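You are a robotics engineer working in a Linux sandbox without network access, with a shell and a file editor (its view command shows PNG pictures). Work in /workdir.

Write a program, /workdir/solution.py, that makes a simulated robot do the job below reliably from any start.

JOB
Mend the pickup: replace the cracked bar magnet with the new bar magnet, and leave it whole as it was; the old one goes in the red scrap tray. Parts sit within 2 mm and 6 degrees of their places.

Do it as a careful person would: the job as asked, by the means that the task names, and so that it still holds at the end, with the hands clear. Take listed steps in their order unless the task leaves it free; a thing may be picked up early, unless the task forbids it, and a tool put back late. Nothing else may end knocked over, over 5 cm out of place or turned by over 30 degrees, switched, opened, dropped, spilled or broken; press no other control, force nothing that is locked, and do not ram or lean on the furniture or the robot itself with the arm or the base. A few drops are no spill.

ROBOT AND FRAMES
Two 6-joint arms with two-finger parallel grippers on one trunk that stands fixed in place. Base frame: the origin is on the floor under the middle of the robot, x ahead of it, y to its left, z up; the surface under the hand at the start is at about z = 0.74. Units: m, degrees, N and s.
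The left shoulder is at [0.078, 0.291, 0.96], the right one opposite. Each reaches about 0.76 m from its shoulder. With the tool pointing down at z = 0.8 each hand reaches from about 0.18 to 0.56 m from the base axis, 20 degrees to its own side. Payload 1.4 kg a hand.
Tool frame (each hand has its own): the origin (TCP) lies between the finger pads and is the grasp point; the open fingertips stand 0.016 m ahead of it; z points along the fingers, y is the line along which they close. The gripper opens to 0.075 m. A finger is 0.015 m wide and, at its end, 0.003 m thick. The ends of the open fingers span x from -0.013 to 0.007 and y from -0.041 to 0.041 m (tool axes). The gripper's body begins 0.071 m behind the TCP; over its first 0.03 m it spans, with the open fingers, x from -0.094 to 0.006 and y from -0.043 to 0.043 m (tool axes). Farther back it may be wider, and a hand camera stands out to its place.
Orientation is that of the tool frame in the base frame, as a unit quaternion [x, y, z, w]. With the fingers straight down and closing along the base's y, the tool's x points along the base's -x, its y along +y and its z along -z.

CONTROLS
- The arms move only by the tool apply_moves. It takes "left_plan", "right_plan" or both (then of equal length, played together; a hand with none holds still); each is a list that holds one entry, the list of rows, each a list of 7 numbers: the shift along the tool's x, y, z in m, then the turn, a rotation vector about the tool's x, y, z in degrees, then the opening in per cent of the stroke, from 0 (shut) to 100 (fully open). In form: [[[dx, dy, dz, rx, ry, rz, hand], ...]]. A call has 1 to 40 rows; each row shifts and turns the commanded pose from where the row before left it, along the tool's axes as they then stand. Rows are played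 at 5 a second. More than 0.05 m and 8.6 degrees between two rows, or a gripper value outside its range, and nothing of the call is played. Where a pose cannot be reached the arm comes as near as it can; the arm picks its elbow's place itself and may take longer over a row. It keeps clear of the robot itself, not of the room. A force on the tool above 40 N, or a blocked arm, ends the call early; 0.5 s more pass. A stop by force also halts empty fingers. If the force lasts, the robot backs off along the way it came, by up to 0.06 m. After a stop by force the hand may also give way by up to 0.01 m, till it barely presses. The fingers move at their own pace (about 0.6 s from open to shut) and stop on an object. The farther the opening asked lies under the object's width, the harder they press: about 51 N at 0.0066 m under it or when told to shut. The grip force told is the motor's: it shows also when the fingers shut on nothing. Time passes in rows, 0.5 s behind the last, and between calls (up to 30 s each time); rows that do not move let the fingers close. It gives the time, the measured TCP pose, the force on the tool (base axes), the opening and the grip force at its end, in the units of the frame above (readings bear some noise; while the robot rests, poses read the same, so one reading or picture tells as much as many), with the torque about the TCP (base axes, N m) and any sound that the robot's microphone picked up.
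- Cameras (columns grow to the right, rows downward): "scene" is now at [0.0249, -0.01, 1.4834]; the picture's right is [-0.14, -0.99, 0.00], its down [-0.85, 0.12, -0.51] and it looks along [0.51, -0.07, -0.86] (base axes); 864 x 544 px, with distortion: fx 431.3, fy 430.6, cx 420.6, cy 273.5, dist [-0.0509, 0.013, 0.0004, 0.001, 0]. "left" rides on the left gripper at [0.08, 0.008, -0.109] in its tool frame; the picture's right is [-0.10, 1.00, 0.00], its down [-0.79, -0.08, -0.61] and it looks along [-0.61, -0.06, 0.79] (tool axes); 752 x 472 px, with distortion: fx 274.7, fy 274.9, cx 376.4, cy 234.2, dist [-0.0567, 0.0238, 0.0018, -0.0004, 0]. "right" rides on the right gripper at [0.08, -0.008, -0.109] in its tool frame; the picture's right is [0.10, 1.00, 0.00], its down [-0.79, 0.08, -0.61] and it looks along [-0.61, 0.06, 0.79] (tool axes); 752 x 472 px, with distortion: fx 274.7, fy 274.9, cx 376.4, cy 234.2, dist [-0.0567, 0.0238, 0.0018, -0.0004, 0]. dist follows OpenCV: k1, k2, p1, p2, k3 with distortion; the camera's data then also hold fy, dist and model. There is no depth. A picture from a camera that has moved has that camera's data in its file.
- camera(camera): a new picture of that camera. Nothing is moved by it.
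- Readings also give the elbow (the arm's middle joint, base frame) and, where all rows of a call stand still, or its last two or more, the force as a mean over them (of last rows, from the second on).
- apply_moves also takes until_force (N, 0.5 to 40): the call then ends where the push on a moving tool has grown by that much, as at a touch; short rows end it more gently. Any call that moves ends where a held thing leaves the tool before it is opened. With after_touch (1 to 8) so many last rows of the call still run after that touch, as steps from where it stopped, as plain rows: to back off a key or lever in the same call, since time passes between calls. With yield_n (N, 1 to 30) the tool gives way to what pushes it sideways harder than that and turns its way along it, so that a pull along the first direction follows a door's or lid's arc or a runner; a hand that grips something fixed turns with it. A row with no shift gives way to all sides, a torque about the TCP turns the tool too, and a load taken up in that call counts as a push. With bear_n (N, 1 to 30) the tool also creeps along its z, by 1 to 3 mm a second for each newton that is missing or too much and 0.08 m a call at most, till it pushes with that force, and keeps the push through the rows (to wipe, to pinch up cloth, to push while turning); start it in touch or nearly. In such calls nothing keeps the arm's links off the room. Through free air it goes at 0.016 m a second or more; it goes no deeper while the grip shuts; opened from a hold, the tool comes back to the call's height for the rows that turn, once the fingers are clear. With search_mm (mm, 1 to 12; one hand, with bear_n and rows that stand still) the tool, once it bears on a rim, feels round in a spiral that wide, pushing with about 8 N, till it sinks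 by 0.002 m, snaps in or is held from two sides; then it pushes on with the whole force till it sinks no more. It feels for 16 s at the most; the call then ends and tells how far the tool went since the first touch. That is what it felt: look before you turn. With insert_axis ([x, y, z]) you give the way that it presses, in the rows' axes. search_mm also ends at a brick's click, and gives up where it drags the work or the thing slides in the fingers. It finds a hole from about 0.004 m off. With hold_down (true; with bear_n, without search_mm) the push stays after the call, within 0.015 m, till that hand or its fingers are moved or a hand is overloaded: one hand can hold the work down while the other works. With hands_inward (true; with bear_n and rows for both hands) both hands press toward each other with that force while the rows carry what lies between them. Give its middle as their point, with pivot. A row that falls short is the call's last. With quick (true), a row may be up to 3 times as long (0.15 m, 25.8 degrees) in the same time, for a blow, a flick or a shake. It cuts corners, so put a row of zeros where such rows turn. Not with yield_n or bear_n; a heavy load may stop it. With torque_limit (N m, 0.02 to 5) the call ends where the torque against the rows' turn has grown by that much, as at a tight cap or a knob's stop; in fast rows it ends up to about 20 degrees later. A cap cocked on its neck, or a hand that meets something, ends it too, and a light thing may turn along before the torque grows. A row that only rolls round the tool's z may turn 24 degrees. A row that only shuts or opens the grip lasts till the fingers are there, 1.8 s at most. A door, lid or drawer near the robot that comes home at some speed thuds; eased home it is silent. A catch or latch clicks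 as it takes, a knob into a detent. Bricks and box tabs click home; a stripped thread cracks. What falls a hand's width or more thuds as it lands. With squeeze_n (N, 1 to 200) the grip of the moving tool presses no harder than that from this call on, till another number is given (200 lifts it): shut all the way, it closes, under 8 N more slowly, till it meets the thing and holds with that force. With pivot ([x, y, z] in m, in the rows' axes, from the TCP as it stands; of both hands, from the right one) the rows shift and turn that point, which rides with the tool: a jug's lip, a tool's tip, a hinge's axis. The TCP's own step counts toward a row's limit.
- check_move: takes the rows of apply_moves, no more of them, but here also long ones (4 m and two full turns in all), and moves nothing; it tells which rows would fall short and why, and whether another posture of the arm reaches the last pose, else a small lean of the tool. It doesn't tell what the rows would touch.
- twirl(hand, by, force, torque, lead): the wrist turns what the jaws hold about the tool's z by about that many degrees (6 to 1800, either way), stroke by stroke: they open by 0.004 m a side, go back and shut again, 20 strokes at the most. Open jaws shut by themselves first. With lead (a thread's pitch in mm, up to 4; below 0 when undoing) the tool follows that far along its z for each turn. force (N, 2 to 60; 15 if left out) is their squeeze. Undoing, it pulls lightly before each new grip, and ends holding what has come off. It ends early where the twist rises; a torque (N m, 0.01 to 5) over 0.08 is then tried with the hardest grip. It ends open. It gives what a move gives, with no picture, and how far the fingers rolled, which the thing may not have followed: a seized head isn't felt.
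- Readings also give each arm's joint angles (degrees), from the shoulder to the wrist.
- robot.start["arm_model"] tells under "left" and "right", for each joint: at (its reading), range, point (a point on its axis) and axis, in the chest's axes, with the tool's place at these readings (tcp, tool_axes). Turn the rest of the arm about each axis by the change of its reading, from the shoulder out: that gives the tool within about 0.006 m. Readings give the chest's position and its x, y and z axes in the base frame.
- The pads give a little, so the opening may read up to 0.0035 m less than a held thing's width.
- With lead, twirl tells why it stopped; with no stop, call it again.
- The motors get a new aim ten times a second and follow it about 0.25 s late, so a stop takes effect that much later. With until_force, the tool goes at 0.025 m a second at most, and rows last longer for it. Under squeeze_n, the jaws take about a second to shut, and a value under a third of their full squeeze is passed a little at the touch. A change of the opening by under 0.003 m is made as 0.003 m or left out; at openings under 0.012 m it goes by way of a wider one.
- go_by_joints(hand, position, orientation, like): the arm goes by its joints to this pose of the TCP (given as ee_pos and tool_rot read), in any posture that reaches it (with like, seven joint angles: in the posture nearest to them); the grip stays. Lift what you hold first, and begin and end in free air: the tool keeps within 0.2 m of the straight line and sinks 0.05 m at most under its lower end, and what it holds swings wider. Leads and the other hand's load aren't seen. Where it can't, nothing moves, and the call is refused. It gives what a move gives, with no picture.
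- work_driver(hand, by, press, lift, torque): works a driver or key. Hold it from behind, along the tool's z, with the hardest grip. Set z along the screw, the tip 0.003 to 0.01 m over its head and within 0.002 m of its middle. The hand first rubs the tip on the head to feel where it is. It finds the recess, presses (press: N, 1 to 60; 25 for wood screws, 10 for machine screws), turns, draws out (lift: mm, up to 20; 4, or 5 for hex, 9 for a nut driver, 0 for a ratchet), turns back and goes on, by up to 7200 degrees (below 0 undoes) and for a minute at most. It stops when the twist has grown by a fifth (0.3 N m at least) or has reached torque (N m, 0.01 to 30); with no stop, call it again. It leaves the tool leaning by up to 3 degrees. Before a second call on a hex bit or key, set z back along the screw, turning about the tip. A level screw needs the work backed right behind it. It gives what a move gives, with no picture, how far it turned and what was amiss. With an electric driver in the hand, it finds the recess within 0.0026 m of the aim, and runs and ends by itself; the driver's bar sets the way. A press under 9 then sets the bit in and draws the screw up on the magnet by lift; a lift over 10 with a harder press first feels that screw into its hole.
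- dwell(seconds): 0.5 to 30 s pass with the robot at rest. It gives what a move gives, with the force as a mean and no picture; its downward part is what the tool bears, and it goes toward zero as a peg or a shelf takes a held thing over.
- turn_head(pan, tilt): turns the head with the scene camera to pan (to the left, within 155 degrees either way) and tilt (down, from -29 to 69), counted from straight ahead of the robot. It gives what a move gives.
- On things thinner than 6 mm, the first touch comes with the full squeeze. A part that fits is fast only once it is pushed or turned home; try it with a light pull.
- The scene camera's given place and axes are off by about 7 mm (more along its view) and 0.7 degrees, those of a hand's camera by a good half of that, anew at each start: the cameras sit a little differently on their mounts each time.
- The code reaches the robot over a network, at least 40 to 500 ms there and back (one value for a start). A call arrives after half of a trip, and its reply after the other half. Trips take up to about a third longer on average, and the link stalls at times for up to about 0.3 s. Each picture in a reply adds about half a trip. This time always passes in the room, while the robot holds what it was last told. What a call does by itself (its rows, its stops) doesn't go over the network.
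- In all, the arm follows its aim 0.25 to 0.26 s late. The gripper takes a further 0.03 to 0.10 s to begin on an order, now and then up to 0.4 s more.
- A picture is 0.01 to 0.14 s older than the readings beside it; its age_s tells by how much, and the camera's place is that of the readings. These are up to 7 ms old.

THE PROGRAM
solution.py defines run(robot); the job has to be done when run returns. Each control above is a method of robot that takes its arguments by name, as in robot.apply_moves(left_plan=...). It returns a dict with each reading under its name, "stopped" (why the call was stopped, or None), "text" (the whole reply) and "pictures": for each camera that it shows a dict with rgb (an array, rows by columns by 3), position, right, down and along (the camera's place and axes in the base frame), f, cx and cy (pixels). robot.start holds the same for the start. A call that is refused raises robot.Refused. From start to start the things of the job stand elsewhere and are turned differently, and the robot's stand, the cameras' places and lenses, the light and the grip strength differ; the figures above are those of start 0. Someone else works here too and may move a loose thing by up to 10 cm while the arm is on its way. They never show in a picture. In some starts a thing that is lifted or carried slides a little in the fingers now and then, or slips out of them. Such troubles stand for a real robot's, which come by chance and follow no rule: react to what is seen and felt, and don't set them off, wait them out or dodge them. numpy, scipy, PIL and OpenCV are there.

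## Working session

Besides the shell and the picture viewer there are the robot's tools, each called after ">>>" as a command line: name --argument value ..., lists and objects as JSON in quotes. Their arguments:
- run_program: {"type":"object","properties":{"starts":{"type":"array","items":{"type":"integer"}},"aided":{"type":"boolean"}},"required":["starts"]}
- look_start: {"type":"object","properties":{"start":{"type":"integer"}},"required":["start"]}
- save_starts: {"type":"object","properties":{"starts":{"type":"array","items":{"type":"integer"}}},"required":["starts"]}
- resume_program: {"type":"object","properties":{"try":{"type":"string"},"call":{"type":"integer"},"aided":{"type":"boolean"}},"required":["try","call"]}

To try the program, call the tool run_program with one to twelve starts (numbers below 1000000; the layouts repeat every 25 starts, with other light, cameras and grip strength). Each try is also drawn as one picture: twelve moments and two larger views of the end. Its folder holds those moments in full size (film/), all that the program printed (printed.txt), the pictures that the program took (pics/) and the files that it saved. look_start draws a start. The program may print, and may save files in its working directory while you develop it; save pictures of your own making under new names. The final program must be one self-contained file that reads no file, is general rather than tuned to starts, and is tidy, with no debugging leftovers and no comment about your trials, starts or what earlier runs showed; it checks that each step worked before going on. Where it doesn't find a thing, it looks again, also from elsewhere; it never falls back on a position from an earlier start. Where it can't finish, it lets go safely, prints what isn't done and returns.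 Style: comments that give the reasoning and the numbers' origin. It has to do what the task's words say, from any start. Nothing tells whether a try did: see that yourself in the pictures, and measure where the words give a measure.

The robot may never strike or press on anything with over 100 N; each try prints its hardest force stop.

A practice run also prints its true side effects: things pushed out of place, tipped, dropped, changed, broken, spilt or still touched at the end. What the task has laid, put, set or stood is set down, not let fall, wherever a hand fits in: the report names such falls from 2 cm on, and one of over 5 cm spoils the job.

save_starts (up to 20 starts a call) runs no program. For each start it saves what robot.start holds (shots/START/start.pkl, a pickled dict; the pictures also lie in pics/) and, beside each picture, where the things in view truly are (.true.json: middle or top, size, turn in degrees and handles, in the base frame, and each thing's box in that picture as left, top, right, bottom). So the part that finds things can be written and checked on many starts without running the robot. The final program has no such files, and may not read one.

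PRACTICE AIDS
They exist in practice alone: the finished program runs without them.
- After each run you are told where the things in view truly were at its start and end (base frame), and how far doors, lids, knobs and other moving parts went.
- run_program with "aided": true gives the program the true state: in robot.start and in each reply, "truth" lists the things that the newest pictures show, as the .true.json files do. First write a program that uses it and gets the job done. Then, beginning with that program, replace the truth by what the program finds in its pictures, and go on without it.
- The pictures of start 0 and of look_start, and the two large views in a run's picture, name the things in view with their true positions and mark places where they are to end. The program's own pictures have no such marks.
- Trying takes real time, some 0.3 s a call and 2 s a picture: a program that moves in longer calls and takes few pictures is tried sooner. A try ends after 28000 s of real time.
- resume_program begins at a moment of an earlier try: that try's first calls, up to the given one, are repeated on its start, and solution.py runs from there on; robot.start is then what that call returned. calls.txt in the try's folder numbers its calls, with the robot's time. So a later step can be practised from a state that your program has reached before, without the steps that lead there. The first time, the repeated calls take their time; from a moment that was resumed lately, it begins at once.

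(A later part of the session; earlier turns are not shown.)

```bash
cd /workdir; ls; ls dev runs; wc -l dev/*.py; cat dev/core0.py
```

```text
dev
pics
runs
shots
solution.py
start0
tab.py
dev:
a1.py
b1.py
b2.py
b3.py
core0.py
e1.py
f1.py
kin.py
mont.py
v0.py

runs:
002_start1
004_start0
005_start0
006_start0
007_start0
008_start0
009_start0
010_start1
010_start11
010_start13
010_start17
010_start19
010_start2
010_start21
010_start22
010_start23
010_start24
010_start7
010_start8
   13 dev/a1.py
   23 dev/b1.py
   44 dev/b2.py
   53 dev/b3.py
   80 dev/core0.py
   23 dev/e1.py
   11 dev/f1.py
   38 dev/kin.py
   12 dev/mont.py
   93 dev/v0.py
  390 total
import numpy as np, pickle
from scipy.spatial.transform import Rotation as Rot
np.set_printoptions(precision=4,suppress=True,linewidth=200)
class Kin:
    def __init__(s,start,h):
        m=start['arm_model'][h];use=[i for i,a in enumerate(m['axis']) if np.linalg.norm(a)>.5]
        C=np.array(start['chest axes']).T;c=np.array(start['chest position'])
        s.at=np.array(m['at'])[use];s.range=np.array(m['range'])[use]
        s.pt=np.array(m['point'])[use]@C.T+c;s.ax=np.array(m['axis'])[use]@C.T;s.ax/=np.linalg.norm(s.ax,axis=1)[:,None]
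        s.tcp=C@np.array(m['tcp'])+c;s.R=Rot.from_matrix(C@np.array(m['tool_axes']).T).as_matrix();s.use=use
    def fk(s,q):
        R=np.eye(3);t=np.zeros(3);P=[];A=[]
        for a,p,d in zip(s.ax,s.pt,np.radians(q-s.at)):
            P.append(R@p+t);A.append(R@a)
            K=np.array([[0,-a[2],a[1]],[a[2],0,-a[0]],[-a[1],a[0],0]]);Q=np.eye(3)+np.sin(d)*K+(1-np.cos(d))*K@K
            t=t+R@(p-Q@p);R=R@Q
        p=R@s.tcp+t;P=np.array(P);A=np.array(A)
        return p,R@s.R,np.vstack([np.cross(A,p-P).T,A.T]),P
    def ik(s,p,R,q=None):
        q=s.at.copy() if q is None else q.copy()
        for i in range(60):
            pp,RR,J,_=s.fk(q)
            e=np.r_[p-pp,.2*Rot.from_matrix(R@RR.T).as_rotvec()];J[3:]*=.2
            if np.linalg.norm(e)<1e-5:return q
            d=J.T@np.linalg.solve(J@J.T+1e-5*np.eye(6),e);d*=min(1,.4/np.abs(d).max())
            q=np.clip(q+np.degrees(d),s.range[:,0],s.range[:,1])
        return None
def pose(yaw,pitch=0,roll=0):
    return (Rot.from_euler('z',yaw,degrees=True)*Rot.from_euler('y',-pitch,degrees=True)*Rot.from_euler('x',roll,degrees=True)*Rot.from_quat([0,1,0,0])).as_matrix()
def rv(R): return Rot.from_matrix(R).as_rotvec()
def ex(v): return Rot.from_rotvec(v).as_matrix()
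BAND=np.array([.22,.9,.7,.55,.42,.38])
LOG=[]
class Arm:
    def __init__(s,robot,h):
        s.r=robot;s.h=h;s.K=Kin(robot.start,h);s.g=100;s.read(robot.start);s.qc=s.q.copy();s.band=BAND.copy();s.P=np.array([np.diag([(.5*b)**2,(.25*b)**2]) for b in BAND])
    def read(s,o):
        s.o=o;s.p=np.array(o[s.h+'_ee_pos']);s.R=Rot.from_quat(o[s.h+'_tool_rot']).as_matrix()
        s.qr=np.array(o[s.h+'_joint angles'])[s.K.use]
        q=s.K.ik(s.p,s.R,s.qr);s.q=s.qr if q is None else q
    def play(s,Q,g=None,**kw):
        rows=[];p,R=s.K.fk(s.qc)[:2]
        if g is not None:s.g=g
        for q in Q:
            p2,R2=s.K.fk(q)[:2];rows.append([*map(float,R.T@(p2-p)),*map(float,np.degrees(rv(R.T@R2))),s.g]);p,R=p2,R2
        o=s.r.apply_moves(**{s.h+'_plan':[rows]},**kw);s.qc=Q[-1].copy();s.read(o)
        s.extra=[l for l in o['text'].split('\n') if not l.startswith(('left_','right_','chest','head','t:','left joints','right joints'))]
        if s.extra or o['stopped']:print('  NOTE',o['stopped'],s.extra)
        LOG.append(('move',s.h,np.array(Q),s.g,kw,s.q.copy(),{k:v for k,v in o.items() if k!='pictures'}))
        return o
    def go(s,p,R,step=.03,g=None,quiet=False,**kw):
        p=np.array(p,float);w=rv(s.R.T@R)
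        n=max(1,int(np.ceil(max(np.linalg.norm(p-s.p)/step,np.degrees(np.linalg.norm(w))/6))))
        Q=[];q=s.q;off=np.clip(s.qc-s.q,-s.band,s.band);q0=s.q.copy()
        for i in range(1,n+1):
            q2=s.K.ik(s.p+(p-s.p)*i/n,s.R@ex(w*i/n),q)
            if q2 is None: raise Exception('reach')
            d=q2-q;off=np.clip(off+d*12,-s.band,s.band);Q.append(q2+off);q=q2
        for i in range(0,len(Q),40): o=s.play(Q[i:i+40],g,**kw)
        s.learn(off,q0)
        if not quiet:print(o['t'],'goal',p,'err',(1000*(s.p-p)).round(1),np.degrees(rv(s.R@R.T)).round(1),o[s.h+'_wrist_force'],o[s.h+'_opening'],o[s.h+'_finger_force'])
        return o
    def learn(s,off,q0):
        for j in range(6):
            s.P[j]+=np.diag([.03**2+(.01*abs(s.q-q0).max()*BAND[j])**2,.01**2])
            lag=s.qc[j]-s.q[j]
            if abs(off[j])>.95*s.band[j] and (s.q[j]-q0[j])*np.sign(off[j])>.15 or abs(lag)>s.band[j]:
                H=np.array([1,np.sign(lag)]);e=lag-H[1]*s.band[j];k=s.P[j]@H/(H@s.P[j]@H+(.06+.1*BAND[j])**2)
                s.qc[j]-=k[0]*e;s.band[j]+=k[1]*e;s.P[j]-=np.outer(k,H@s.P[j])
    def settle(s,p,R,n=3):
        for i in range(n):
            s.go(p,R)
            if np.linalg.norm(s.p-p)<.001:break
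    def grip(s,g,**kw):
        o=s.play([s.qc],g,**kw);print('grip',g,o[s.h+'_opening'],o[s.h+'_finger_force']);return o
    def snap(s,tag='',cam=None):
        o=s.r.camera(camera=cam or s.h);pic=o['pictures'][cam or s.h]
        LOG.append(('pic',s.h,tag,pic,s.p.copy(),s.R.copy(),s.q.copy(),s.qc.copy(),s.o[s.h+'_opening'],o.get('truth')))
        return o
def save(): pickle.dump(LOG,open('log.pkl','wb'))
```

```bash
cd /workdir; cat dev/e1.py; cat dev/v0.py; cat dev/mont.py
```

```text
def run(robot):
    try: main(robot)
    finally: save()
def main(robot):
    L=Arm(robot,'left');Rr=Arm(robot,'right')
    T={t['name']:t for t in robot.start['truth']}
    for A,sg in((L,1),(Rr,-1)):
        A.go([.21,sg*.33,1.0],pose(0,10))
    robot.turn_head(pan=3,tilt=56)
    o=L.snap('scene','scene');T={t['name']:t for t in o['truth']}
    for A in(Rr,L):
        for g in (100,55,15):
            A.grip(g);A.snap('fing')
    L.grip(70)
    c=np.array(T['pickup cover']['centre']);y=T['pickup cover']['yaw'];R=pose(y,22)
    L.go([.3,.2,.96],pose(-20,15));L.go(c+[-.06,0,.12],R);L.go(c+[0,0,.06],R);L.snap('cover')
    p=c+[0,0,.04];L.go(p,R);L.snap('cover')
    rng=np.random.default_rng(0)
    for i in range(5):
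        p=c+[0,0,.04]+rng.normal(0,.002,3)
        for k in range(3): L.go(p,R)
        L.snap('fine')
    print(L.band)
import numpy as np, cv2, json, pickle
from scipy.spatial.transform import Rotation as Rot
from scipy.optimize import least_squares
np.set_printoptions(precision=4,suppress=True,linewidth=200)
def ex(v): return Rot.from_rotvec(v).as_matrix()
def rv(R): return Rot.from_matrix(R).as_rotvec()
def T(R=np.eye(3),p=(0,0,0)):
    M=np.eye(4);M[:3,:3]=R;M[:3,3]=p;return M
def inv(M): return T(M[:3,:3].T,-M[:3,:3].T@M[:3,3])
def ap(M,P): return P@M[:3,:3].T+M[:3,3]
def dT(x): return T(ex(x[3:6]),x[:3])
class Pic:
    def __init__(s,d):
        if isinstance(d,str):
            f=d;d=json.load(open(f[:-4]+'.json'));d['rgb']=cv2.imread(f)[:,:,::-1].copy()
        s.d=d;s.rgb=d['rgb'];s.f=np.array([d['f'],d['fy']]);s.c=np.array([d['cx'],d['cy']]);s.k=np.array(d['dist'],float)
        s.T=T(Rot.from_matrix(np.array([d['right'],d['down'],d['along']]).T).as_matrix(),d['position'])
        s.im=cv2.GaussianBlur(s.rgb.astype(np.float32),(0,0),.6)
    def proj(s,P):
        x,y=P[...,0]/P[...,2],P[...,1]/P[...,2];r=x*x+y*y;k=s.k;g=1+r*(k[0]+r*(k[1]+r*k[4]))
        return np.stack([x*g+2*k[2]*x*y+k[3]*(r+2*x*x),y*g+k[2]*(r+2*y*y)+2*k[3]*x*y],-1)*s.f+s.c
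    def ray(s,uv):
        uv=np.array(uv,float).reshape(-1,1,2);K=np.array([[s.f[0],0,s.c[0]],[0,s.f[1],s.c[1]],[0,0,1]])
        q=cv2.undistortPointsIter(uv,K,s.k,None,None,(3,20,1e-9))[:,0];return np.c_[q,np.ones(len(q))]

def rrect(a,b,r=0,cx=0,cy=0,n=5):
    if r==0: return np.array([[a,b],[-a,b],[-a,-b],[a,-b]],float)+[cx,cy]
    o=[]
    for k,(i,j) in enumerate([(1,1),(-1,1),(-1,-1),(1,-1)]):
        t=np.radians(90*k+np.linspace(0,90,n+1));o+=list(np.c_[i*(a-r)+r*np.cos(t),j*(b-r)+r*np.sin(t)])
    o=np.array(o);return o[np.linalg.norm(o-np.roll(o,1,0),axis=1)>1e-7]+[cx,cy]
class Body:
    """list of (name, poly, z0, z1, edges, solid), mm"""
    def __init__(s,parts,counts=None):
        P=[];D=[];N1=[];N2=[];s.tag=[];s.solids=[];s.counts=[];S=[];k=0
        for name,poly,z0,z1,use,solid in parts:
            a=np.c_[poly,np.zeros(len(poly))]/1000;b=np.roll(a,-1,0);d=b-a;L=np.linalg.norm(d,axis=1);d/=L[:,None];n=np.c_[d[:,1],-d[:,0],0*L];up=np.array([0,0,1.]);z0/=1000;z1/=1000
            if solid: s.solids.append((np.vstack([n,up,-up]),np.r_[(n*a).sum(1),z1,-z0]))
            def add(p,q,n1,n2,tag,sil=False):
                nonlocal k
                m=max(1,int(np.linalg.norm(q-p)/.002)) if counts is None else counts[k];k+=1;s.counts.append(m)
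                for t in (np.arange(m)+.5)/m: P.append(p+(q-p)*t);D.append((q-p)/np.linalg.norm(q-p));N1.append(n1);N2.append(n2);s.tag.append(tag);S.append(sil)
            for i in range(len(a)):
                if 't' in use: add(a[i]+up*z1,b[i]+up*z1,up,n[i],name+'_t')
                if 'T' in use: add(a[i]+up*z1,b[i]+up*z1,up,n[i],name+'_t',True)
                if 'b' in use: add(a[i]+up*z0,b[i]+up*z0,-up,n[i],name+'_b',True)
                if 'v' in use: add(a[i]+up*z0,a[i]+up*z1,n[i-1],n[i],name+'_v',True)
        s.P,s.D,s.N1,s.N2,s.sil,s.tag=map(np.array,(P,D,N1,N2,S,s.tag))
    def hides(s,eye,P,grow=-2e-4):
        hid=np.zeros(len(P),bool)
        for n,d in s.solids:
            a=(n@eye-d-grow)[None];b=P@n.T-d-grow;t=a/np.where(np.abs(a-b)<1e-12,1e-12,a-b)
            t0=np.where((a>0)&(b<=0),t,0).max(1);t1=np.where((a<=0)&(b>0),t,1).min(1)
            hid|=(t0<t1)&~((a>0)&(b>0)).any(1)
        return hid
    def visible(s,M,others=()):
        eye=inv(M)[:3,3];v=eye-s.P;v/=np.linalg.norm(v,axis=1)[:,None];f1=(s.N1*v).sum(1);f2=(s.N2*v).sum(1)
        ok=np.where(s.sil,f1*f2<0,(f1>0)|(f2>0));i=np.nonzero(ok)[0];i=i[~s.hides(eye,s.P[i])]
        for B,MB,g in others: X=inv(MB);i=i[~B.hides(X[:3,3],ap(X@M,s.P[i]),g)]
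        return i
def measure(pic,M,P,D,r,mask=None):
    X=ap(M,P);uv=pic.proj(X);t=pic.proj(X+1e-4*D@M[:3,:3].T)-uv;t/=np.linalg.norm(t,axis=1)[:,None]+1e-12;n=np.c_[-t[:,1],t[:,0]]
    s=np.arange(-r-1.5,r+1.51,.5);h,w=pic.im.shape[:2]
    G=uv[:,None]+s[None,:,None]*n[:,None];pr=0
    for k in (-1,0,1): pr=pr+cv2.remap(pic.im,(G+k*t[:,None]).astype(np.float32),None,cv2.INTER_LINEAR,borderMode=cv2.BORDER_REPLICATE)/3
    g=np.linalg.norm(pr[:,2:]-pr[:,:-2],axis=2);s=s[1:-1]
    pk=(g[:,1:-1]>=g[:,:-2])&(g[:,1:-1]>g[:,2:]);sc=pk*np.sqrt(g[:,1:-1])*np.exp(-.5*(s[1:-1]/(.7*r))**2)
    j=sc.argmax(1)+1;i=np.arange(len(j));a,b,c=g[i,j-1],g[i,j],g[i,j+1]
    off=s[j]+.25*(a-c)/np.minimum(a-2*b+c,-1e-6)
    ok=(sc.max(1)>0)&(uv>3).all(1)&(uv<[w-4,h-4]).all(1)&(X[:,2]>.02)
    if mask is not None: ok&=~mask[np.clip(uv[:,1].astype(int),0,h-1),np.clip(uv[:,0].astype(int),0,w-1)]
    return uv+off[:,None]*n,n,ok*np.clip((b-4)/16,0,1),off
def fit(pic,B,M,radii=(8,5,3,2,1.5),others=(),mask=None,prior=(.02,.1)):
    M0=M
    for r in radii:
        i=B.visible(M,others);q,n,w,_=measure(pic,M,B.P[i],B.D[i],r,mask)
        for it in range(4):
            f=lambda M:((pic.proj(ap(M,B.P[i]))-q)*n).sum(1)
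            e=f(M);J=np.array([(f(M@dT(d))-e)/1e-5 for d in np.eye(6)*1e-5]).T
            W=w/(1+(e/(.3*r))**2);dm=inv(M0)@M;L=np.repeat(1/np.array(prior)**2,3)
            M=M@dT(-np.linalg.solve(J.T@(J*W[:,None])+np.diag(L),J.T@(W*e)+L*np.r_[dm[:3,3],rv(dm[:3,:3])]))
    e=f(M);return M,(w*(np.abs(e)<.7)).sum()/max(1,(w>0).sum()),np.sqrt((W*e*e).sum()/W.sum())
def draw(pic,items,crop=(215,0,535,280),z=3):
    im=cv2.resize(pic.rgb[crop[1]:crop[3],crop[0]:crop[2]],None,fx=z,fy=z,interpolation=cv2.INTER_CUBIC)
    for k,(B,M) in enumerate(items):
        i=B.visible(M,[(b,m,0) for b,m in items if b is not B])
        for u in (pic.proj(ap(M,B.P[i]))-crop[:2]+.5)*z-.5:
            if np.abs(u).max()<1e4: cv2.circle(im,(int(u[0]*16),int(u[1]*16)),14,[(255,0,255),(0,255,0),(0,0,255)][k%3],-1,cv2.LINE_AA,4)
    return im
def sheet(ims,cols,f):
    h,w=ims[0].shape[:2];W=np.zeros((h*((len(ims)+cols-1)//cols),w*cols,3),np.uint8)
    for i,m in enumerate(ims):W[i//cols*h:i//cols*h+h,i%cols*w:i%cols*w+w]=m
    cv2.imwrite(f,W[:,:,::-1])
import sys
from PIL import Image
# mont.py out cols scale files[:x0,y0,x1,y1]
out=sys.argv[1];cols=int(sys.argv[2]);sc=float(sys.argv[3]);ims=[]
for f in sys.argv[4:]:
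    f,*c=f.split(':');m=Image.open(f).convert('RGB')
    if c: m=m.crop(tuple(map(int,c[0].split(','))))
    ims.append(m.resize((int(m.width*sc),int(m.height*sc)),Image.LANCZOS))
w=max(m.width for m in ims);h=max(m.height for m in ims)
W=Image.new('RGB',(w*cols,h*((len(ims)+cols-1)//cols)))
for i,m in enumerate(ims):W.paste(m,(i%cols*w,i//cols*h))
W.save(out)
```

```bash
cd /workdir; cat dev/b2.py dev/b3.py; cat tab.py; ls runs/010_start1 runs/010_start1/pics; cat runs/010_start1/calls.txt | head -60
```

```text
import sys,glob;sys.path.insert(0,'dev')
from v0 import *
F=T(ex([0,0,-np.pi/2]),[.495,.08,.74])
D0=dict(L=70,W=34.5,H=16,Lb=70,Wb=34.5,Ht=16,l=47,w=21,h=28,sx=60,sy=24.5,sr=3.5,sz=16.3,bl=41,bw=15,br=5,bz=29.5,a0=29,a1=39,aw=12,az=36,px=34.5,pr=1.5,pz=43,g0=19,gy0=6.8,gy1=9.8,gz=33)
def fixture(d,counts=None):
    d=type('D',(),d)
    p=[('board',rrect(d.L,d.W),0,d.Ht,'t',0),('boardb',rrect(d.Lb,d.Wb),0,d.H,'bv',0),('',rrect(69.,33.5),0,15.5,'',1),('plinth',rrect(d.l,d.w),d.H,d.h,'tb',1),('plate',rrect(d.bl,d.bw,d.br,n=3),d.h,d.bz,'tb',1)]
    for i in (1,-1):
        p+=[('spacer',rrect((d.a1-d.a0)/2,d.aw,0,i*(d.a0+d.a1)/2),d.bz,d.az,'tbv',1),('pin',rrect(d.pr,d.pr,d.pr,i*d.px,n=3),d.az,d.pz,'v',1)]
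        for j in (1,-1): p+=[('screw',rrect(d.sr,d.sr,d.sr,i*d.sx,j*d.sy,n=3),d.H,d.sz,'t',0),('lug',rrect((d.a0-d.g0)/2,(d.gy1-d.gy0)/2,0,i*(d.a0+d.g0)/2,j*(d.gy0+d.gy1)/2),d.bz,d.gz,'tb',1)]
    return Body(p,counts)
def fmask(p):
    g=cv2.GaussianBlur(p.rgb,(0,0),1).max(2)<62;n,l=cv2.connectedComponents(g.astype(np.uint8));m=np.isin(l,np.unique(l[290:340,230:520][g[290:340,230:520]]))
    return cv2.dilate(m.astype(np.uint8),np.ones((7,7)))>0
def coarse(p,B,M):
    hsv=p.im[...,0]-p.im[...,2];gx=cv2.Sobel(hsv,cv2.CV_32F,1,0);gy=cv2.Sobel(hsv,cv2.CV_32F,0,1);g=cv2.GaussianBlur(np.sqrt(np.hypot(gx,gy)),(0,0),1.5)
    best=(0,)
    for dz in (-.012,-.006,0,.006):
      for a in np.radians([-4,-2,0,2,4]):
        M1=T(ex([0,0,a]),[0,0,dz])@M;i=B.visible(M1);i=i[np.char.startswith(B.tag[i],'board')|(B.tag[i]=='screw_t')];uv=np.round(pic_uv:=p.proj(ap(M1,B.P[i]))).astype(int)
        G=np.pad(g,400);uv=uv[(np.abs(uv-300)<600).all(1)]+400;S=sum(G[v-30:v+31,u-30:u+31] for u,v in uv);j=np.unravel_index(S.argmax(),S.shape)
        if S.max()>best[0]: best=(S.max(),T(ex([-(j[0]-30)/p.f[0]*.9,(j[1]-30)/p.f[0],0]))@M1)
    return best[1]
if __name__=='__main__':
    fs=[f'runs/009_start0/pics/{n:03d}_left.png' for n in (93,97,100,104,107,111,114,118,121,125)]
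    P=[Pic(f) for f in fs];B=fixture(D0);masks=[fmask(p) for p in P];Ms=[]
    for p,m in zip(P,masks):
        M=inv(p.T@dT(np.r_[0,0,.008,0,0,0]))@F
        M,q,s=fit(p,B,coarse(p,B,M),mask=m);Ms.append(M);print(q,s)
    keys=[k for k in D0 if k not in('pz',)];x=np.array([D0[k] for k in keys],float);x0=x.copy()
    for rnd,r in enumerate((2.5,2,1.5,1.5)):
        B=fixture({**D0,**dict(zip(keys,x))});obs=[]
        for p,m,M in zip(P,masks,Ms):
            i=B.visible(M);obs.append((i,*measure(p,M,B.P[i],B.D[i],r,m)[:3]))
        def res(v):
            b=fixture({**D0,**dict(zip(keys,v[:len(x)]))},B.counts);o=[(v[:len(x)]-x0)/2,[(v[keys.index('a0')]+v[keys.index('a1')]-68)*0,(v[keys.index('Lb')]-70)*30]]
            for k,(p,M,(i,q,n,w)) in enumerate(zip(P,Ms,obs)):
                o.append(((p.proj(ap(M@dT(v[len(x)+6*k:][:6]/1000),b.P[i]))-q)*n).sum(1)*np.sqrt(w))
            return np.concatenate(o)
        s=least_squares(res,np.r_[x,np.zeros(6*len(P))],loss='cauchy',f_scale=.4,max_nfev=6);x=s.x[:len(x)];Ms=[M@dT(s.x[len(x)+6*k:][:6]/1000) for k,M in enumerate(Ms)]
        print({k:round(float(v),2) for k,v in zip(keys,x)},np.median(np.abs(s.fun)))
    B=fixture({**D0,**dict(zip(keys,x))})
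    for p,M in zip(P,Ms): C=F@inv(M);print(1000*(C[:3,3]-p.T[:3,3]),np.degrees(rv(C[:3,:3]@p.T[:3,:3].T)))
    sheet([draw(P[k],[(B,Ms[k])],(215,0,535,280),2) for k in (0,2,4,5,6,8)],3,'pics/m1.png')
import sys,glob;sys.path.insert(0,'dev')
from b2 import *
D0=dict(L=70.5,W=35.1,H=16.4,Lb=70.5,Wb=34.65,Ht=15.1,zb=0.,l=47.4,w=21,h=27.8,sx=59.7,sy=24.25,sr=3.9,sz=16.3,bl=41,bw=15,br=5.7,bz=29.8,a0=29,a1=39,aw=12,az=36.4,px=34.7,pr=1.8,pz=43,g0=19.1,gy0=7,gy1=10.4,gz=33.2,
 cl=43.5,cw=18,cr=6,c0=28,c1=49.5,ctl=43.5,ctw=18,hp=10,hr=2.6,hz=50,
 ol=40,ow=14.5,orr=13,o0=36.2,o1=45.5,osz=46.3,osr=2.4,ohx=34.7,ohr=2.4,obl=40,obw=14.5,
 ml=28,mw=6,m0=29.8,m1=35.8)
def model(d,kind,counts=None):
    d=type('D',(),d)
    p=[('board',rrect(d.L,d.W),0,d.Ht,'t',0),('boardb',rrect(d.Lb,d.Wb),d.zb,d.H-1,'bv',0),('',rrect(69.,33.5),0,15.,'',1),('plinth',rrect(d.l,d.w),d.H,d.h,'tb',1)]
    for i in (1,-1):
        for j in (1,-1): p+=[('screw',rrect(d.sr,d.sr,d.sr,i*d.sx,j*d.sy,n=3),d.H,d.sz,'t',0)]
    if kind!='cover':
      p+=[('plate',rrect(d.bl,d.bw,d.br,n=3),d.h,d.bz,'t',1)]
      for i in (1,-1):
        p+=[('spacer',rrect((d.a1-d.a0)/2,d.aw,0,i*(d.a0+d.a1)/2),d.bz,d.az,'tbv',1),('pin',rrect(d.pr,d.pr,d.pr,i*d.px,n=3),d.az,d.pz,'v',1)]
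        for j in (1,-1): p+=[('lug',rrect((d.a0-d.g0)/2,(d.gy1-d.gy0)/2,0,i*(d.a0+d.g0)/2,j*(d.gy0+d.gy1)/2),d.bz,d.gz,'t',1)]
    if kind=='cover':
        p+=[('cov',rrect(d.cl,d.cw,d.cr,n=4),d.c0,d.c1-.5,'bv',0),('covt',rrect(d.ctl,d.ctw,d.cr,n=4),d.c0,d.c1,'t',0),('',rrect(43.2,17.7,6),28,49,'',1)]
        p+=[('hole',rrect(d.hr,d.hr,d.hr,(k-2.5)*d.hp,n=3),0,d.hz,'t',0) for k in range(6)]
    if kind in('magnet','bobbin'): p+=[('mag',rrect(d.ml,d.mw),d.m0,d.m1,'tbv' if kind=='magnet' else '',1)]
    if kind=='bobbin':
        p+=[('bob',rrect(d.ol,d.ow,d.orr,n=6),d.o0,d.o1,'t',0),('bobb',rrect(d.obl,d.obw,d.orr,n=6),d.o0,d.o1,'b',0),('',rrect(39.7,14.2,13),36.5,45,'',1)]
        p+=[('pole',rrect(d.osr,d.osr,d.osr,(k-2.5)*d.hp,n=3),0,d.osz,'t',0) for k in range(6)]
        p+=[('phole',rrect(d.ohr,d.ohr,d.ohr,k*d.ohx,n=3),0,d.o1,'t',0) for k in (1,-1)]
    return Body(p,counts)
if __name__=='__main__':
    fs=[(f'runs/009_start0/pics/{n:03d}_left.png','empty') for n in (93,97,100,107,111,114,118,121)]
    fs+=[(f'runs/008_start0/pics/{n:03d}_left.png','magnet') for n in (38,42,45,49,52,56,59)]
    fs+=[(f'runs/007_start0/pics/{n:03d}_left.png','bobbin') for n in (25,29,32,36,39,43)]
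    fs+=[(f'runs/004_start0/pics/{n:03d}_left.png','cover') for n in (9,13,15,20,24)]+[('runs/006_start0/pics/020_left.png','cover'),('runs/007_start0/pics/006_left.png','cover')]
    P=[Pic(f) for f,k in fs];K=[k for f,k in fs];kinds=sorted(set(K));masks=[fmask(p) for p in P];Ms=[];B={k:model(D0,k) for k in kinds}
    for p,m,k in zip(P,masks,K):
        if k=='bobbin': m[:190]=0
        M=inv(p.T@dT(np.r_[0,0,.008,0,0,0]))@F
        M,q,s=fit(p,B[k],coarse(p,B[k],M),mask=m);Ms.append(M);print(k,round(q,2),end='; ')
    keys=[k for k in D0 if k not in('pz','orr','cr')]+['orr','cr'];x=np.array([D0[k] for k in keys],float);x0=x.copy();nx=len(x)
    for rnd,r in enumerate((3,2.5,2,1.5,1.5,1.5)):
        D={**D0,**dict(zip(keys,x))};B={k:model(D,k) for k in kinds}
        dP={k:np.array([(model({**D,kk:D[kk]-.01},k,B[k].counts).P-B[k].P)/-.01 for kk in keys]) for k in kinds}
        H=np.zeros((nx+6*len(P),)*2);g=np.zeros(len(H));E=[];tags=[]
        for j,(p,m,M,k) in enumerate(zip(P,masks,Ms,K)):
            b=B[k];i=b.visible(M);q,n,w,_=measure(p,M,b.P[i],b.D[i],r,m);f=lambda M,X:((p.proj(ap(M,X))-q)*n).sum(1)
            e=f(M,b.P[i]);J=np.zeros((len(e),len(H)))
            for a in range(nx):J[:,a]=(f(M,b.P[i]+.01*dP[k][a][i])-e)/.01
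            for a in range(6):J[:,nx+6*j+a]=(f(M@dT(np.eye(6)[a]*1e-5),b.P[i])-e)/1e-5
            W=w/(1+(e/(.25*r))**2);H+=J.T@(J*W[:,None]);g+=J.T@(W*e);E+=list(e[w>.5]);tags+=list(b.tag[i][w>.5])
        lam=np.full(nx,.1);lam[keys.index('a0')]=1e5;lam[keys.index('az')]=1e5;x0[keys.index('az')]=36
        H[:nx,:nx]+=np.diag(lam);g[:nx]+=lam*(x-x0);d=-np.linalg.solve(H,g);x=x+d[:nx];Ms=[M@dT(d[nx+6*j:][:6]) for j,M in enumerate(Ms)]
        x[keys.index('orr')]=min(x[keys.index('orr')],x[keys.index('ow')]-.05,x[keys.index('obw')]-.05)
    print({k:round(float(v),2) for k,v in zip(keys,x)},np.median(np.abs(E)));E=np.array(E);tags=np.array(tags)
    print({t:(int((tags==t).sum()),round(float(np.median(np.abs(E[tags==t]))),2)) for t in map(str,np.unique(tags))})
    D={**D0,**dict(zip(keys,x))};B={k:model(D,k) for k in kinds}
    sheet([draw(P[k],[(B[K[k]],Ms[k])],(265,40,485,280),3) for k in (8,15,18,20,23,27)],3,'pics/m1.png')
import json,pickle,glob,os
for s in range(40):
    if not os.path.exists(f'shots/{s}/start.pkl'): continue
    T={}
    for c in ['scene','left','right']:
        for t in json.load(open(f'shots/{s}/pics/000_{c}.true.json'))['things']:
            if 'centre' in t: T[t['name']]=t
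    d=pickle.load(open(f'shots/{s}/start.pkl','rb'))
    print(s,' | '.join(f"{n[:12]} {T[n]['centre'][0]:.3f},{T[n]['centre'][1]:.3f},{T[n]['foot_top_z'][0]:.3f} {T[n]['yaw']:.0f}" for n in sorted(T) if n!='wound bobbin'), d['head pan, tilt'])
runs/010_start1:
calls.txt
film
film.png
log.pkl
pics
printed.txt
solution.py

runs/010_start1/pics:
000_left.json
000_left.png
000_right.json
000_right.png
000_scene.json
000_scene.png
005_scene.json
005_scene.png
007_right.json
007_right.png
009_right.json
009_right.png
011_right.json
011_right.png
014_left.json
014_left.png
016_left.json
016_left.png
018_left.json
018_left.png
024_left.json
024_left.png
027_left.json
027_left.png
031_left.json
031_left.png
036_left.json
036_left.png
041_left.json
041_left.png
045_left.json
045_left.png
050_left.json
050_left.png
1 1.9 s apply_moves
2 4.7 s apply_moves
3 6.0 s turn_head
4 6.3 s camera
5 7.4 s apply_moves
6 7.7 s camera
7 9.1 s apply_moves
8 9.6 s camera
9 10.9 s apply_moves
10 11.3 s camera
11 12.4 s apply_moves
12 12.7 s camera
13 14.0 s apply_moves
14 14.3 s camera
15 15.6 s apply_moves
16 15.8 s camera
17 17.4 s apply_moves
18 19.7 s apply_moves
19 23.0 s apply_moves
20 24.4 s apply_moves
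21 24.8 s camera
22 25.9 s apply_moves
23 26.2 s camera
24 27.3 s apply_moves
25 28.4 s apply_moves
26 29.4 s apply_moves
27 29.6 s camera
28 30.8 s apply_moves
29 32.0 s apply_moves
30 33.2 s apply_moves
31 33.5 s camera
32 34.6 s apply_moves
33 35.7 s apply_moves
34 36.7 s apply_moves
35 37.0 s camera
36 38.1 s apply_moves
37 39.1 s apply_moves
38 40.0 s apply_moves
39 40.4 s camera
40 41.5 s apply_moves
41 42.5 s apply_moves
42 43.6 s apply_moves
43 43.9 s camera
```

View /workdir/start0/pics/000_scene.png

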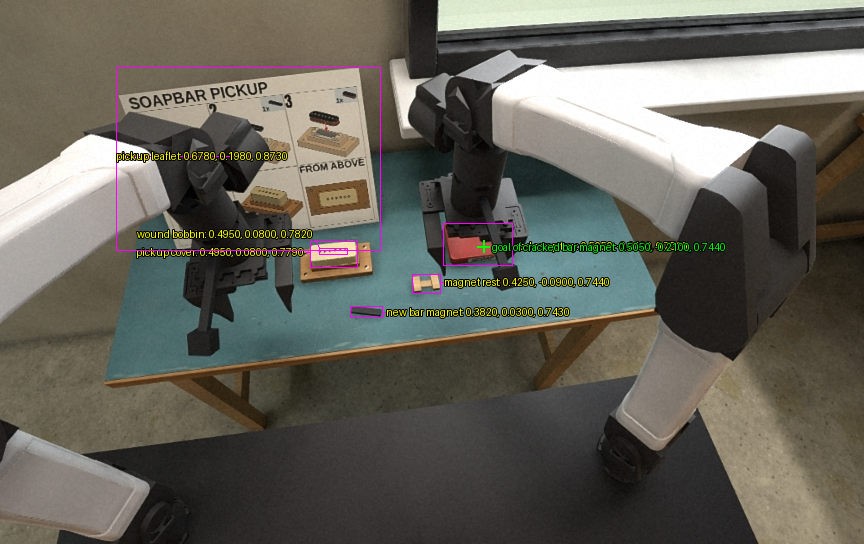

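```bash
cd /workdir; python dev/mont.py pics/m1.png 3 0.75 $(for s in 1 2 7 8 11 13 17 19 21 22 23 24; do echo runs/010_start$s/pics/005_scene.png:60,40,800,460; done); python tab.py | head -25
```

```text
0 magnet rest 0.425,-0.090,0.740 -90 | new bar magn 0.382,0.030,0.740 75 | pickup cover 0.495,0.080,0.768 -90 | pickup leafl 0.678,0.198,0.740 -88 | red scrap tr 0.505,-0.210,0.740 -90 [-8.0, 59.3]
1 magnet rest 0.475,0.060,0.740 -90 | new bar magn 0.523,0.129,0.740 166 | pickup cover 0.545,0.230,0.768 -90 | pickup leafl 0.718,0.386,0.740 -97 | red scrap tr 0.555,-0.060,0.740 -90 [3.0, 55.4]
2 magnet rest 0.475,-0.040,0.740 -90 | new bar magn 0.452,0.205,0.740 -75 | pickup cover 0.545,0.130,0.768 -90 | red scrap tr 0.555,-0.160,0.740 -90 [1.0, 55.7]
3 magnet rest 0.475,-0.040,0.740 -90 | new bar magn 0.404,0.084,0.740 59 | pickup cover 0.545,0.130,0.768 -90 | pickup leafl 0.735,0.264,0.740 -91 | red scrap tr 0.555,-0.160,0.740 -90 [11.4, 48.8]
4 magnet rest 0.475,0.010,0.740 -90 | new bar magn 0.449,0.122,0.740 120 | pickup cover 0.545,0.180,0.768 -90 | pickup leafl 0.739,0.333,0.740 -92 | red scrap tr 0.555,-0.110,0.740 -90 [-0.2, 56.5]
5 magnet rest 0.475,0.010,0.740 -90 | new bar magn 0.401,0.052,0.740 112 | pickup cover 0.545,0.180,0.768 -90 | pickup leafl 0.748,0.276,0.740 -90 | red scrap tr 0.555,-0.110,0.740 -90 [10.6, 57.4]
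6 magnet rest 0.425,0.010,0.740 -90 | new bar magn 0.350,0.196,0.740 58 | pickup cover 0.495,0.180,0.768 -90 | pickup leafl 0.660,0.283,0.740 -94 | red scrap tr 0.505,-0.110,0.740 -90 [2.8, 60.2]
7 magnet rest 0.425,-0.090,0.740 -90 | new bar magn 0.359,-0.141,0.740 -127 | pickup cover 0.495,0.080,0.768 -90 | pickup leafl 0.658,0.256,0.740 -85 | red scrap tr 0.505,-0.210,0.740 -90 [-8.7, 57.7]
8 magnet rest 0.425,-0.090,0.740 -90 | new bar magn 0.544,0.181,0.740 138 | pickup cover 0.495,0.080,0.768 -90 | pickup leafl 0.695,0.213,0.740 -89 | red scrap tr 0.505,-0.210,0.740 -90 [-6.7, 56.1]
9 magnet rest 0.425,-0.040,0.740 -90 | new bar magn 0.540,0.029,0.740 33 | pickup cover 0.495,0.130,0.768 -90 | pickup leafl 0.684,0.294,0.740 -92 | red scrap tr 0.505,-0.160,0.740 -90 [-12.1, 68.8]
10 magnet rest 0.475,-0.040,0.740 -90 | new bar magn 0.453,0.052,0.740 -169 | pickup cover 0.545,0.130,0.768 -90 | red scrap tr 0.555,-0.160,0.740 -90 [3.3, 55.7]
11 magnet rest 0.425,0.010,0.740 -90 | new bar magn 0.358,0.087,0.740 107 | pickup cover 0.495,0.180,0.768 -90 | pickup leafl 0.637,0.329,0.740 -87 | red scrap tr 0.505,-0.110,0.740 -90 [3.0, 59.2]
12 magnet rest 0.425,-0.040,0.740 -90 | new bar magn 0.384,-0.119,0.740 -163 | pickup cover 0.495,0.130,0.768 -90 | red scrap tr 0.505,-0.160,0.740 -90 [-12.3, 58.1]
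13 magnet rest 0.475,0.010,0.740 -90 | new bar magn 0.458,0.241,0.740 -157 | pickup cover 0.545,0.180,0.768 -90 | pickup leafl 0.716,0.339,0.740 -87 | red scrap tr 0.555,-0.110,0.740 -90 [-2.1, 59.7]
14 magnet rest 0.475,0.060,0.740 -90 | new bar magn 0.417,0.087,0.740 -116 | pickup cover 0.545,0.230,0.768 -90 | pickup leafl 0.702,0.362,0.740 -86 | red scrap tr 0.555,-0.060,0.740 -90 [12.2, 56.4]
15 magnet rest 0.475,-0.040,0.740 -90 | new bar magn 0.464,0.058,0.740 -39 | pickup cover 0.545,0.130,0.768 -90 | red scrap tr 0.555,-0.160,0.740 -90 [1.5, 55.4]
16 magnet rest 0.425,0.010,0.740 -90 | new bar magn 0.346,0.155,0.740 -98 | pickup cover 0.495,0.180,0.768 -90 | pickup leafl 0.649,0.246,0.740 -92 | red scrap tr 0.505,-0.110,0.740 -90 [-1.3, 61.1]
17 magnet rest 0.425,0.010,0.740 -90 | new bar magn 0.569,0.017,0.740 85 | pickup cover 0.495,0.180,0.768 -90 | pickup leafl 0.673,0.283,0.740 -90 | red scrap tr 0.505,-0.110,0.740 -90 [-0.5, 56.0]
18 magnet rest 0.425,-0.040,0.740 -90 | new bar magn 0.503,0.016,0.740 -116 | pickup cover 0.495,0.130,0.768 -90 | pickup leafl 0.690,0.246,0.740 -90 | red scrap tr 0.505,-0.160,0.740 -90 [3.2, 56.8]
19 magnet rest 0.425,-0.140,0.740 -90 | new bar magn 0.370,-0.021,0.740 -43 | pickup cover 0.495,0.030,0.768 -90 | pickup leafl 0.641,0.129,0.740 -89 | red scrap tr 0.463,-0.232,0.740 -4 [-10.4, 60.5]
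20 magnet rest 0.425,-0.090,0.740 -90 | new bar magn 0.377,0.033,0.740 156 | pickup cover 0.495,0.080,0.768 -90 | pickup leafl 0.651,0.171,0.740 -93 | red scrap tr 0.505,-0.210,0.740 -90 [-1.6, 52.2]
21 magnet rest 0.475,-0.090,0.740 -90 | new bar magn 0.467,0.058,0.740 -72 | pickup cover 0.545,0.080,0.768 -90 | pickup leafl 0.728,0.193,0.740 -91 | red scrap tr 0.498,-0.187,0.740 0 [-10.4, 57.5]
22 magnet rest 0.475,-0.090,0.740 -90 | new bar magn 0.555,-0.051,0.740 -109 | pickup cover 0.545,0.080,0.768 -90 | pickup leafl 0.698,0.224,0.740 -91 | red scrap tr 0.486,-0.184,0.740 -10 [-2.1, 56.1]
23 magnet rest 0.475,-0.090,0.740 -90 | new bar magn 0.511,-0.033,0.740 159 | pickup cover 0.545,0.080,0.768 -90 | pickup leafl 0.709,0.151,0.740 -96 | red scrap tr 0.480,-0.187,0.740 176 [1.1, 57.5]
24 magnet rest 0.506,-0.046,0.740 -45 | new bar magn 0.381,0.037,0.740 -127 | pickup cover 0.435,0.124,0.768 -45 | pickup leafl 0.417,0.378,0.740 -43 | red scrap tr 0.647,-0.074,0.740 -45 [6.0, 51.5]
```

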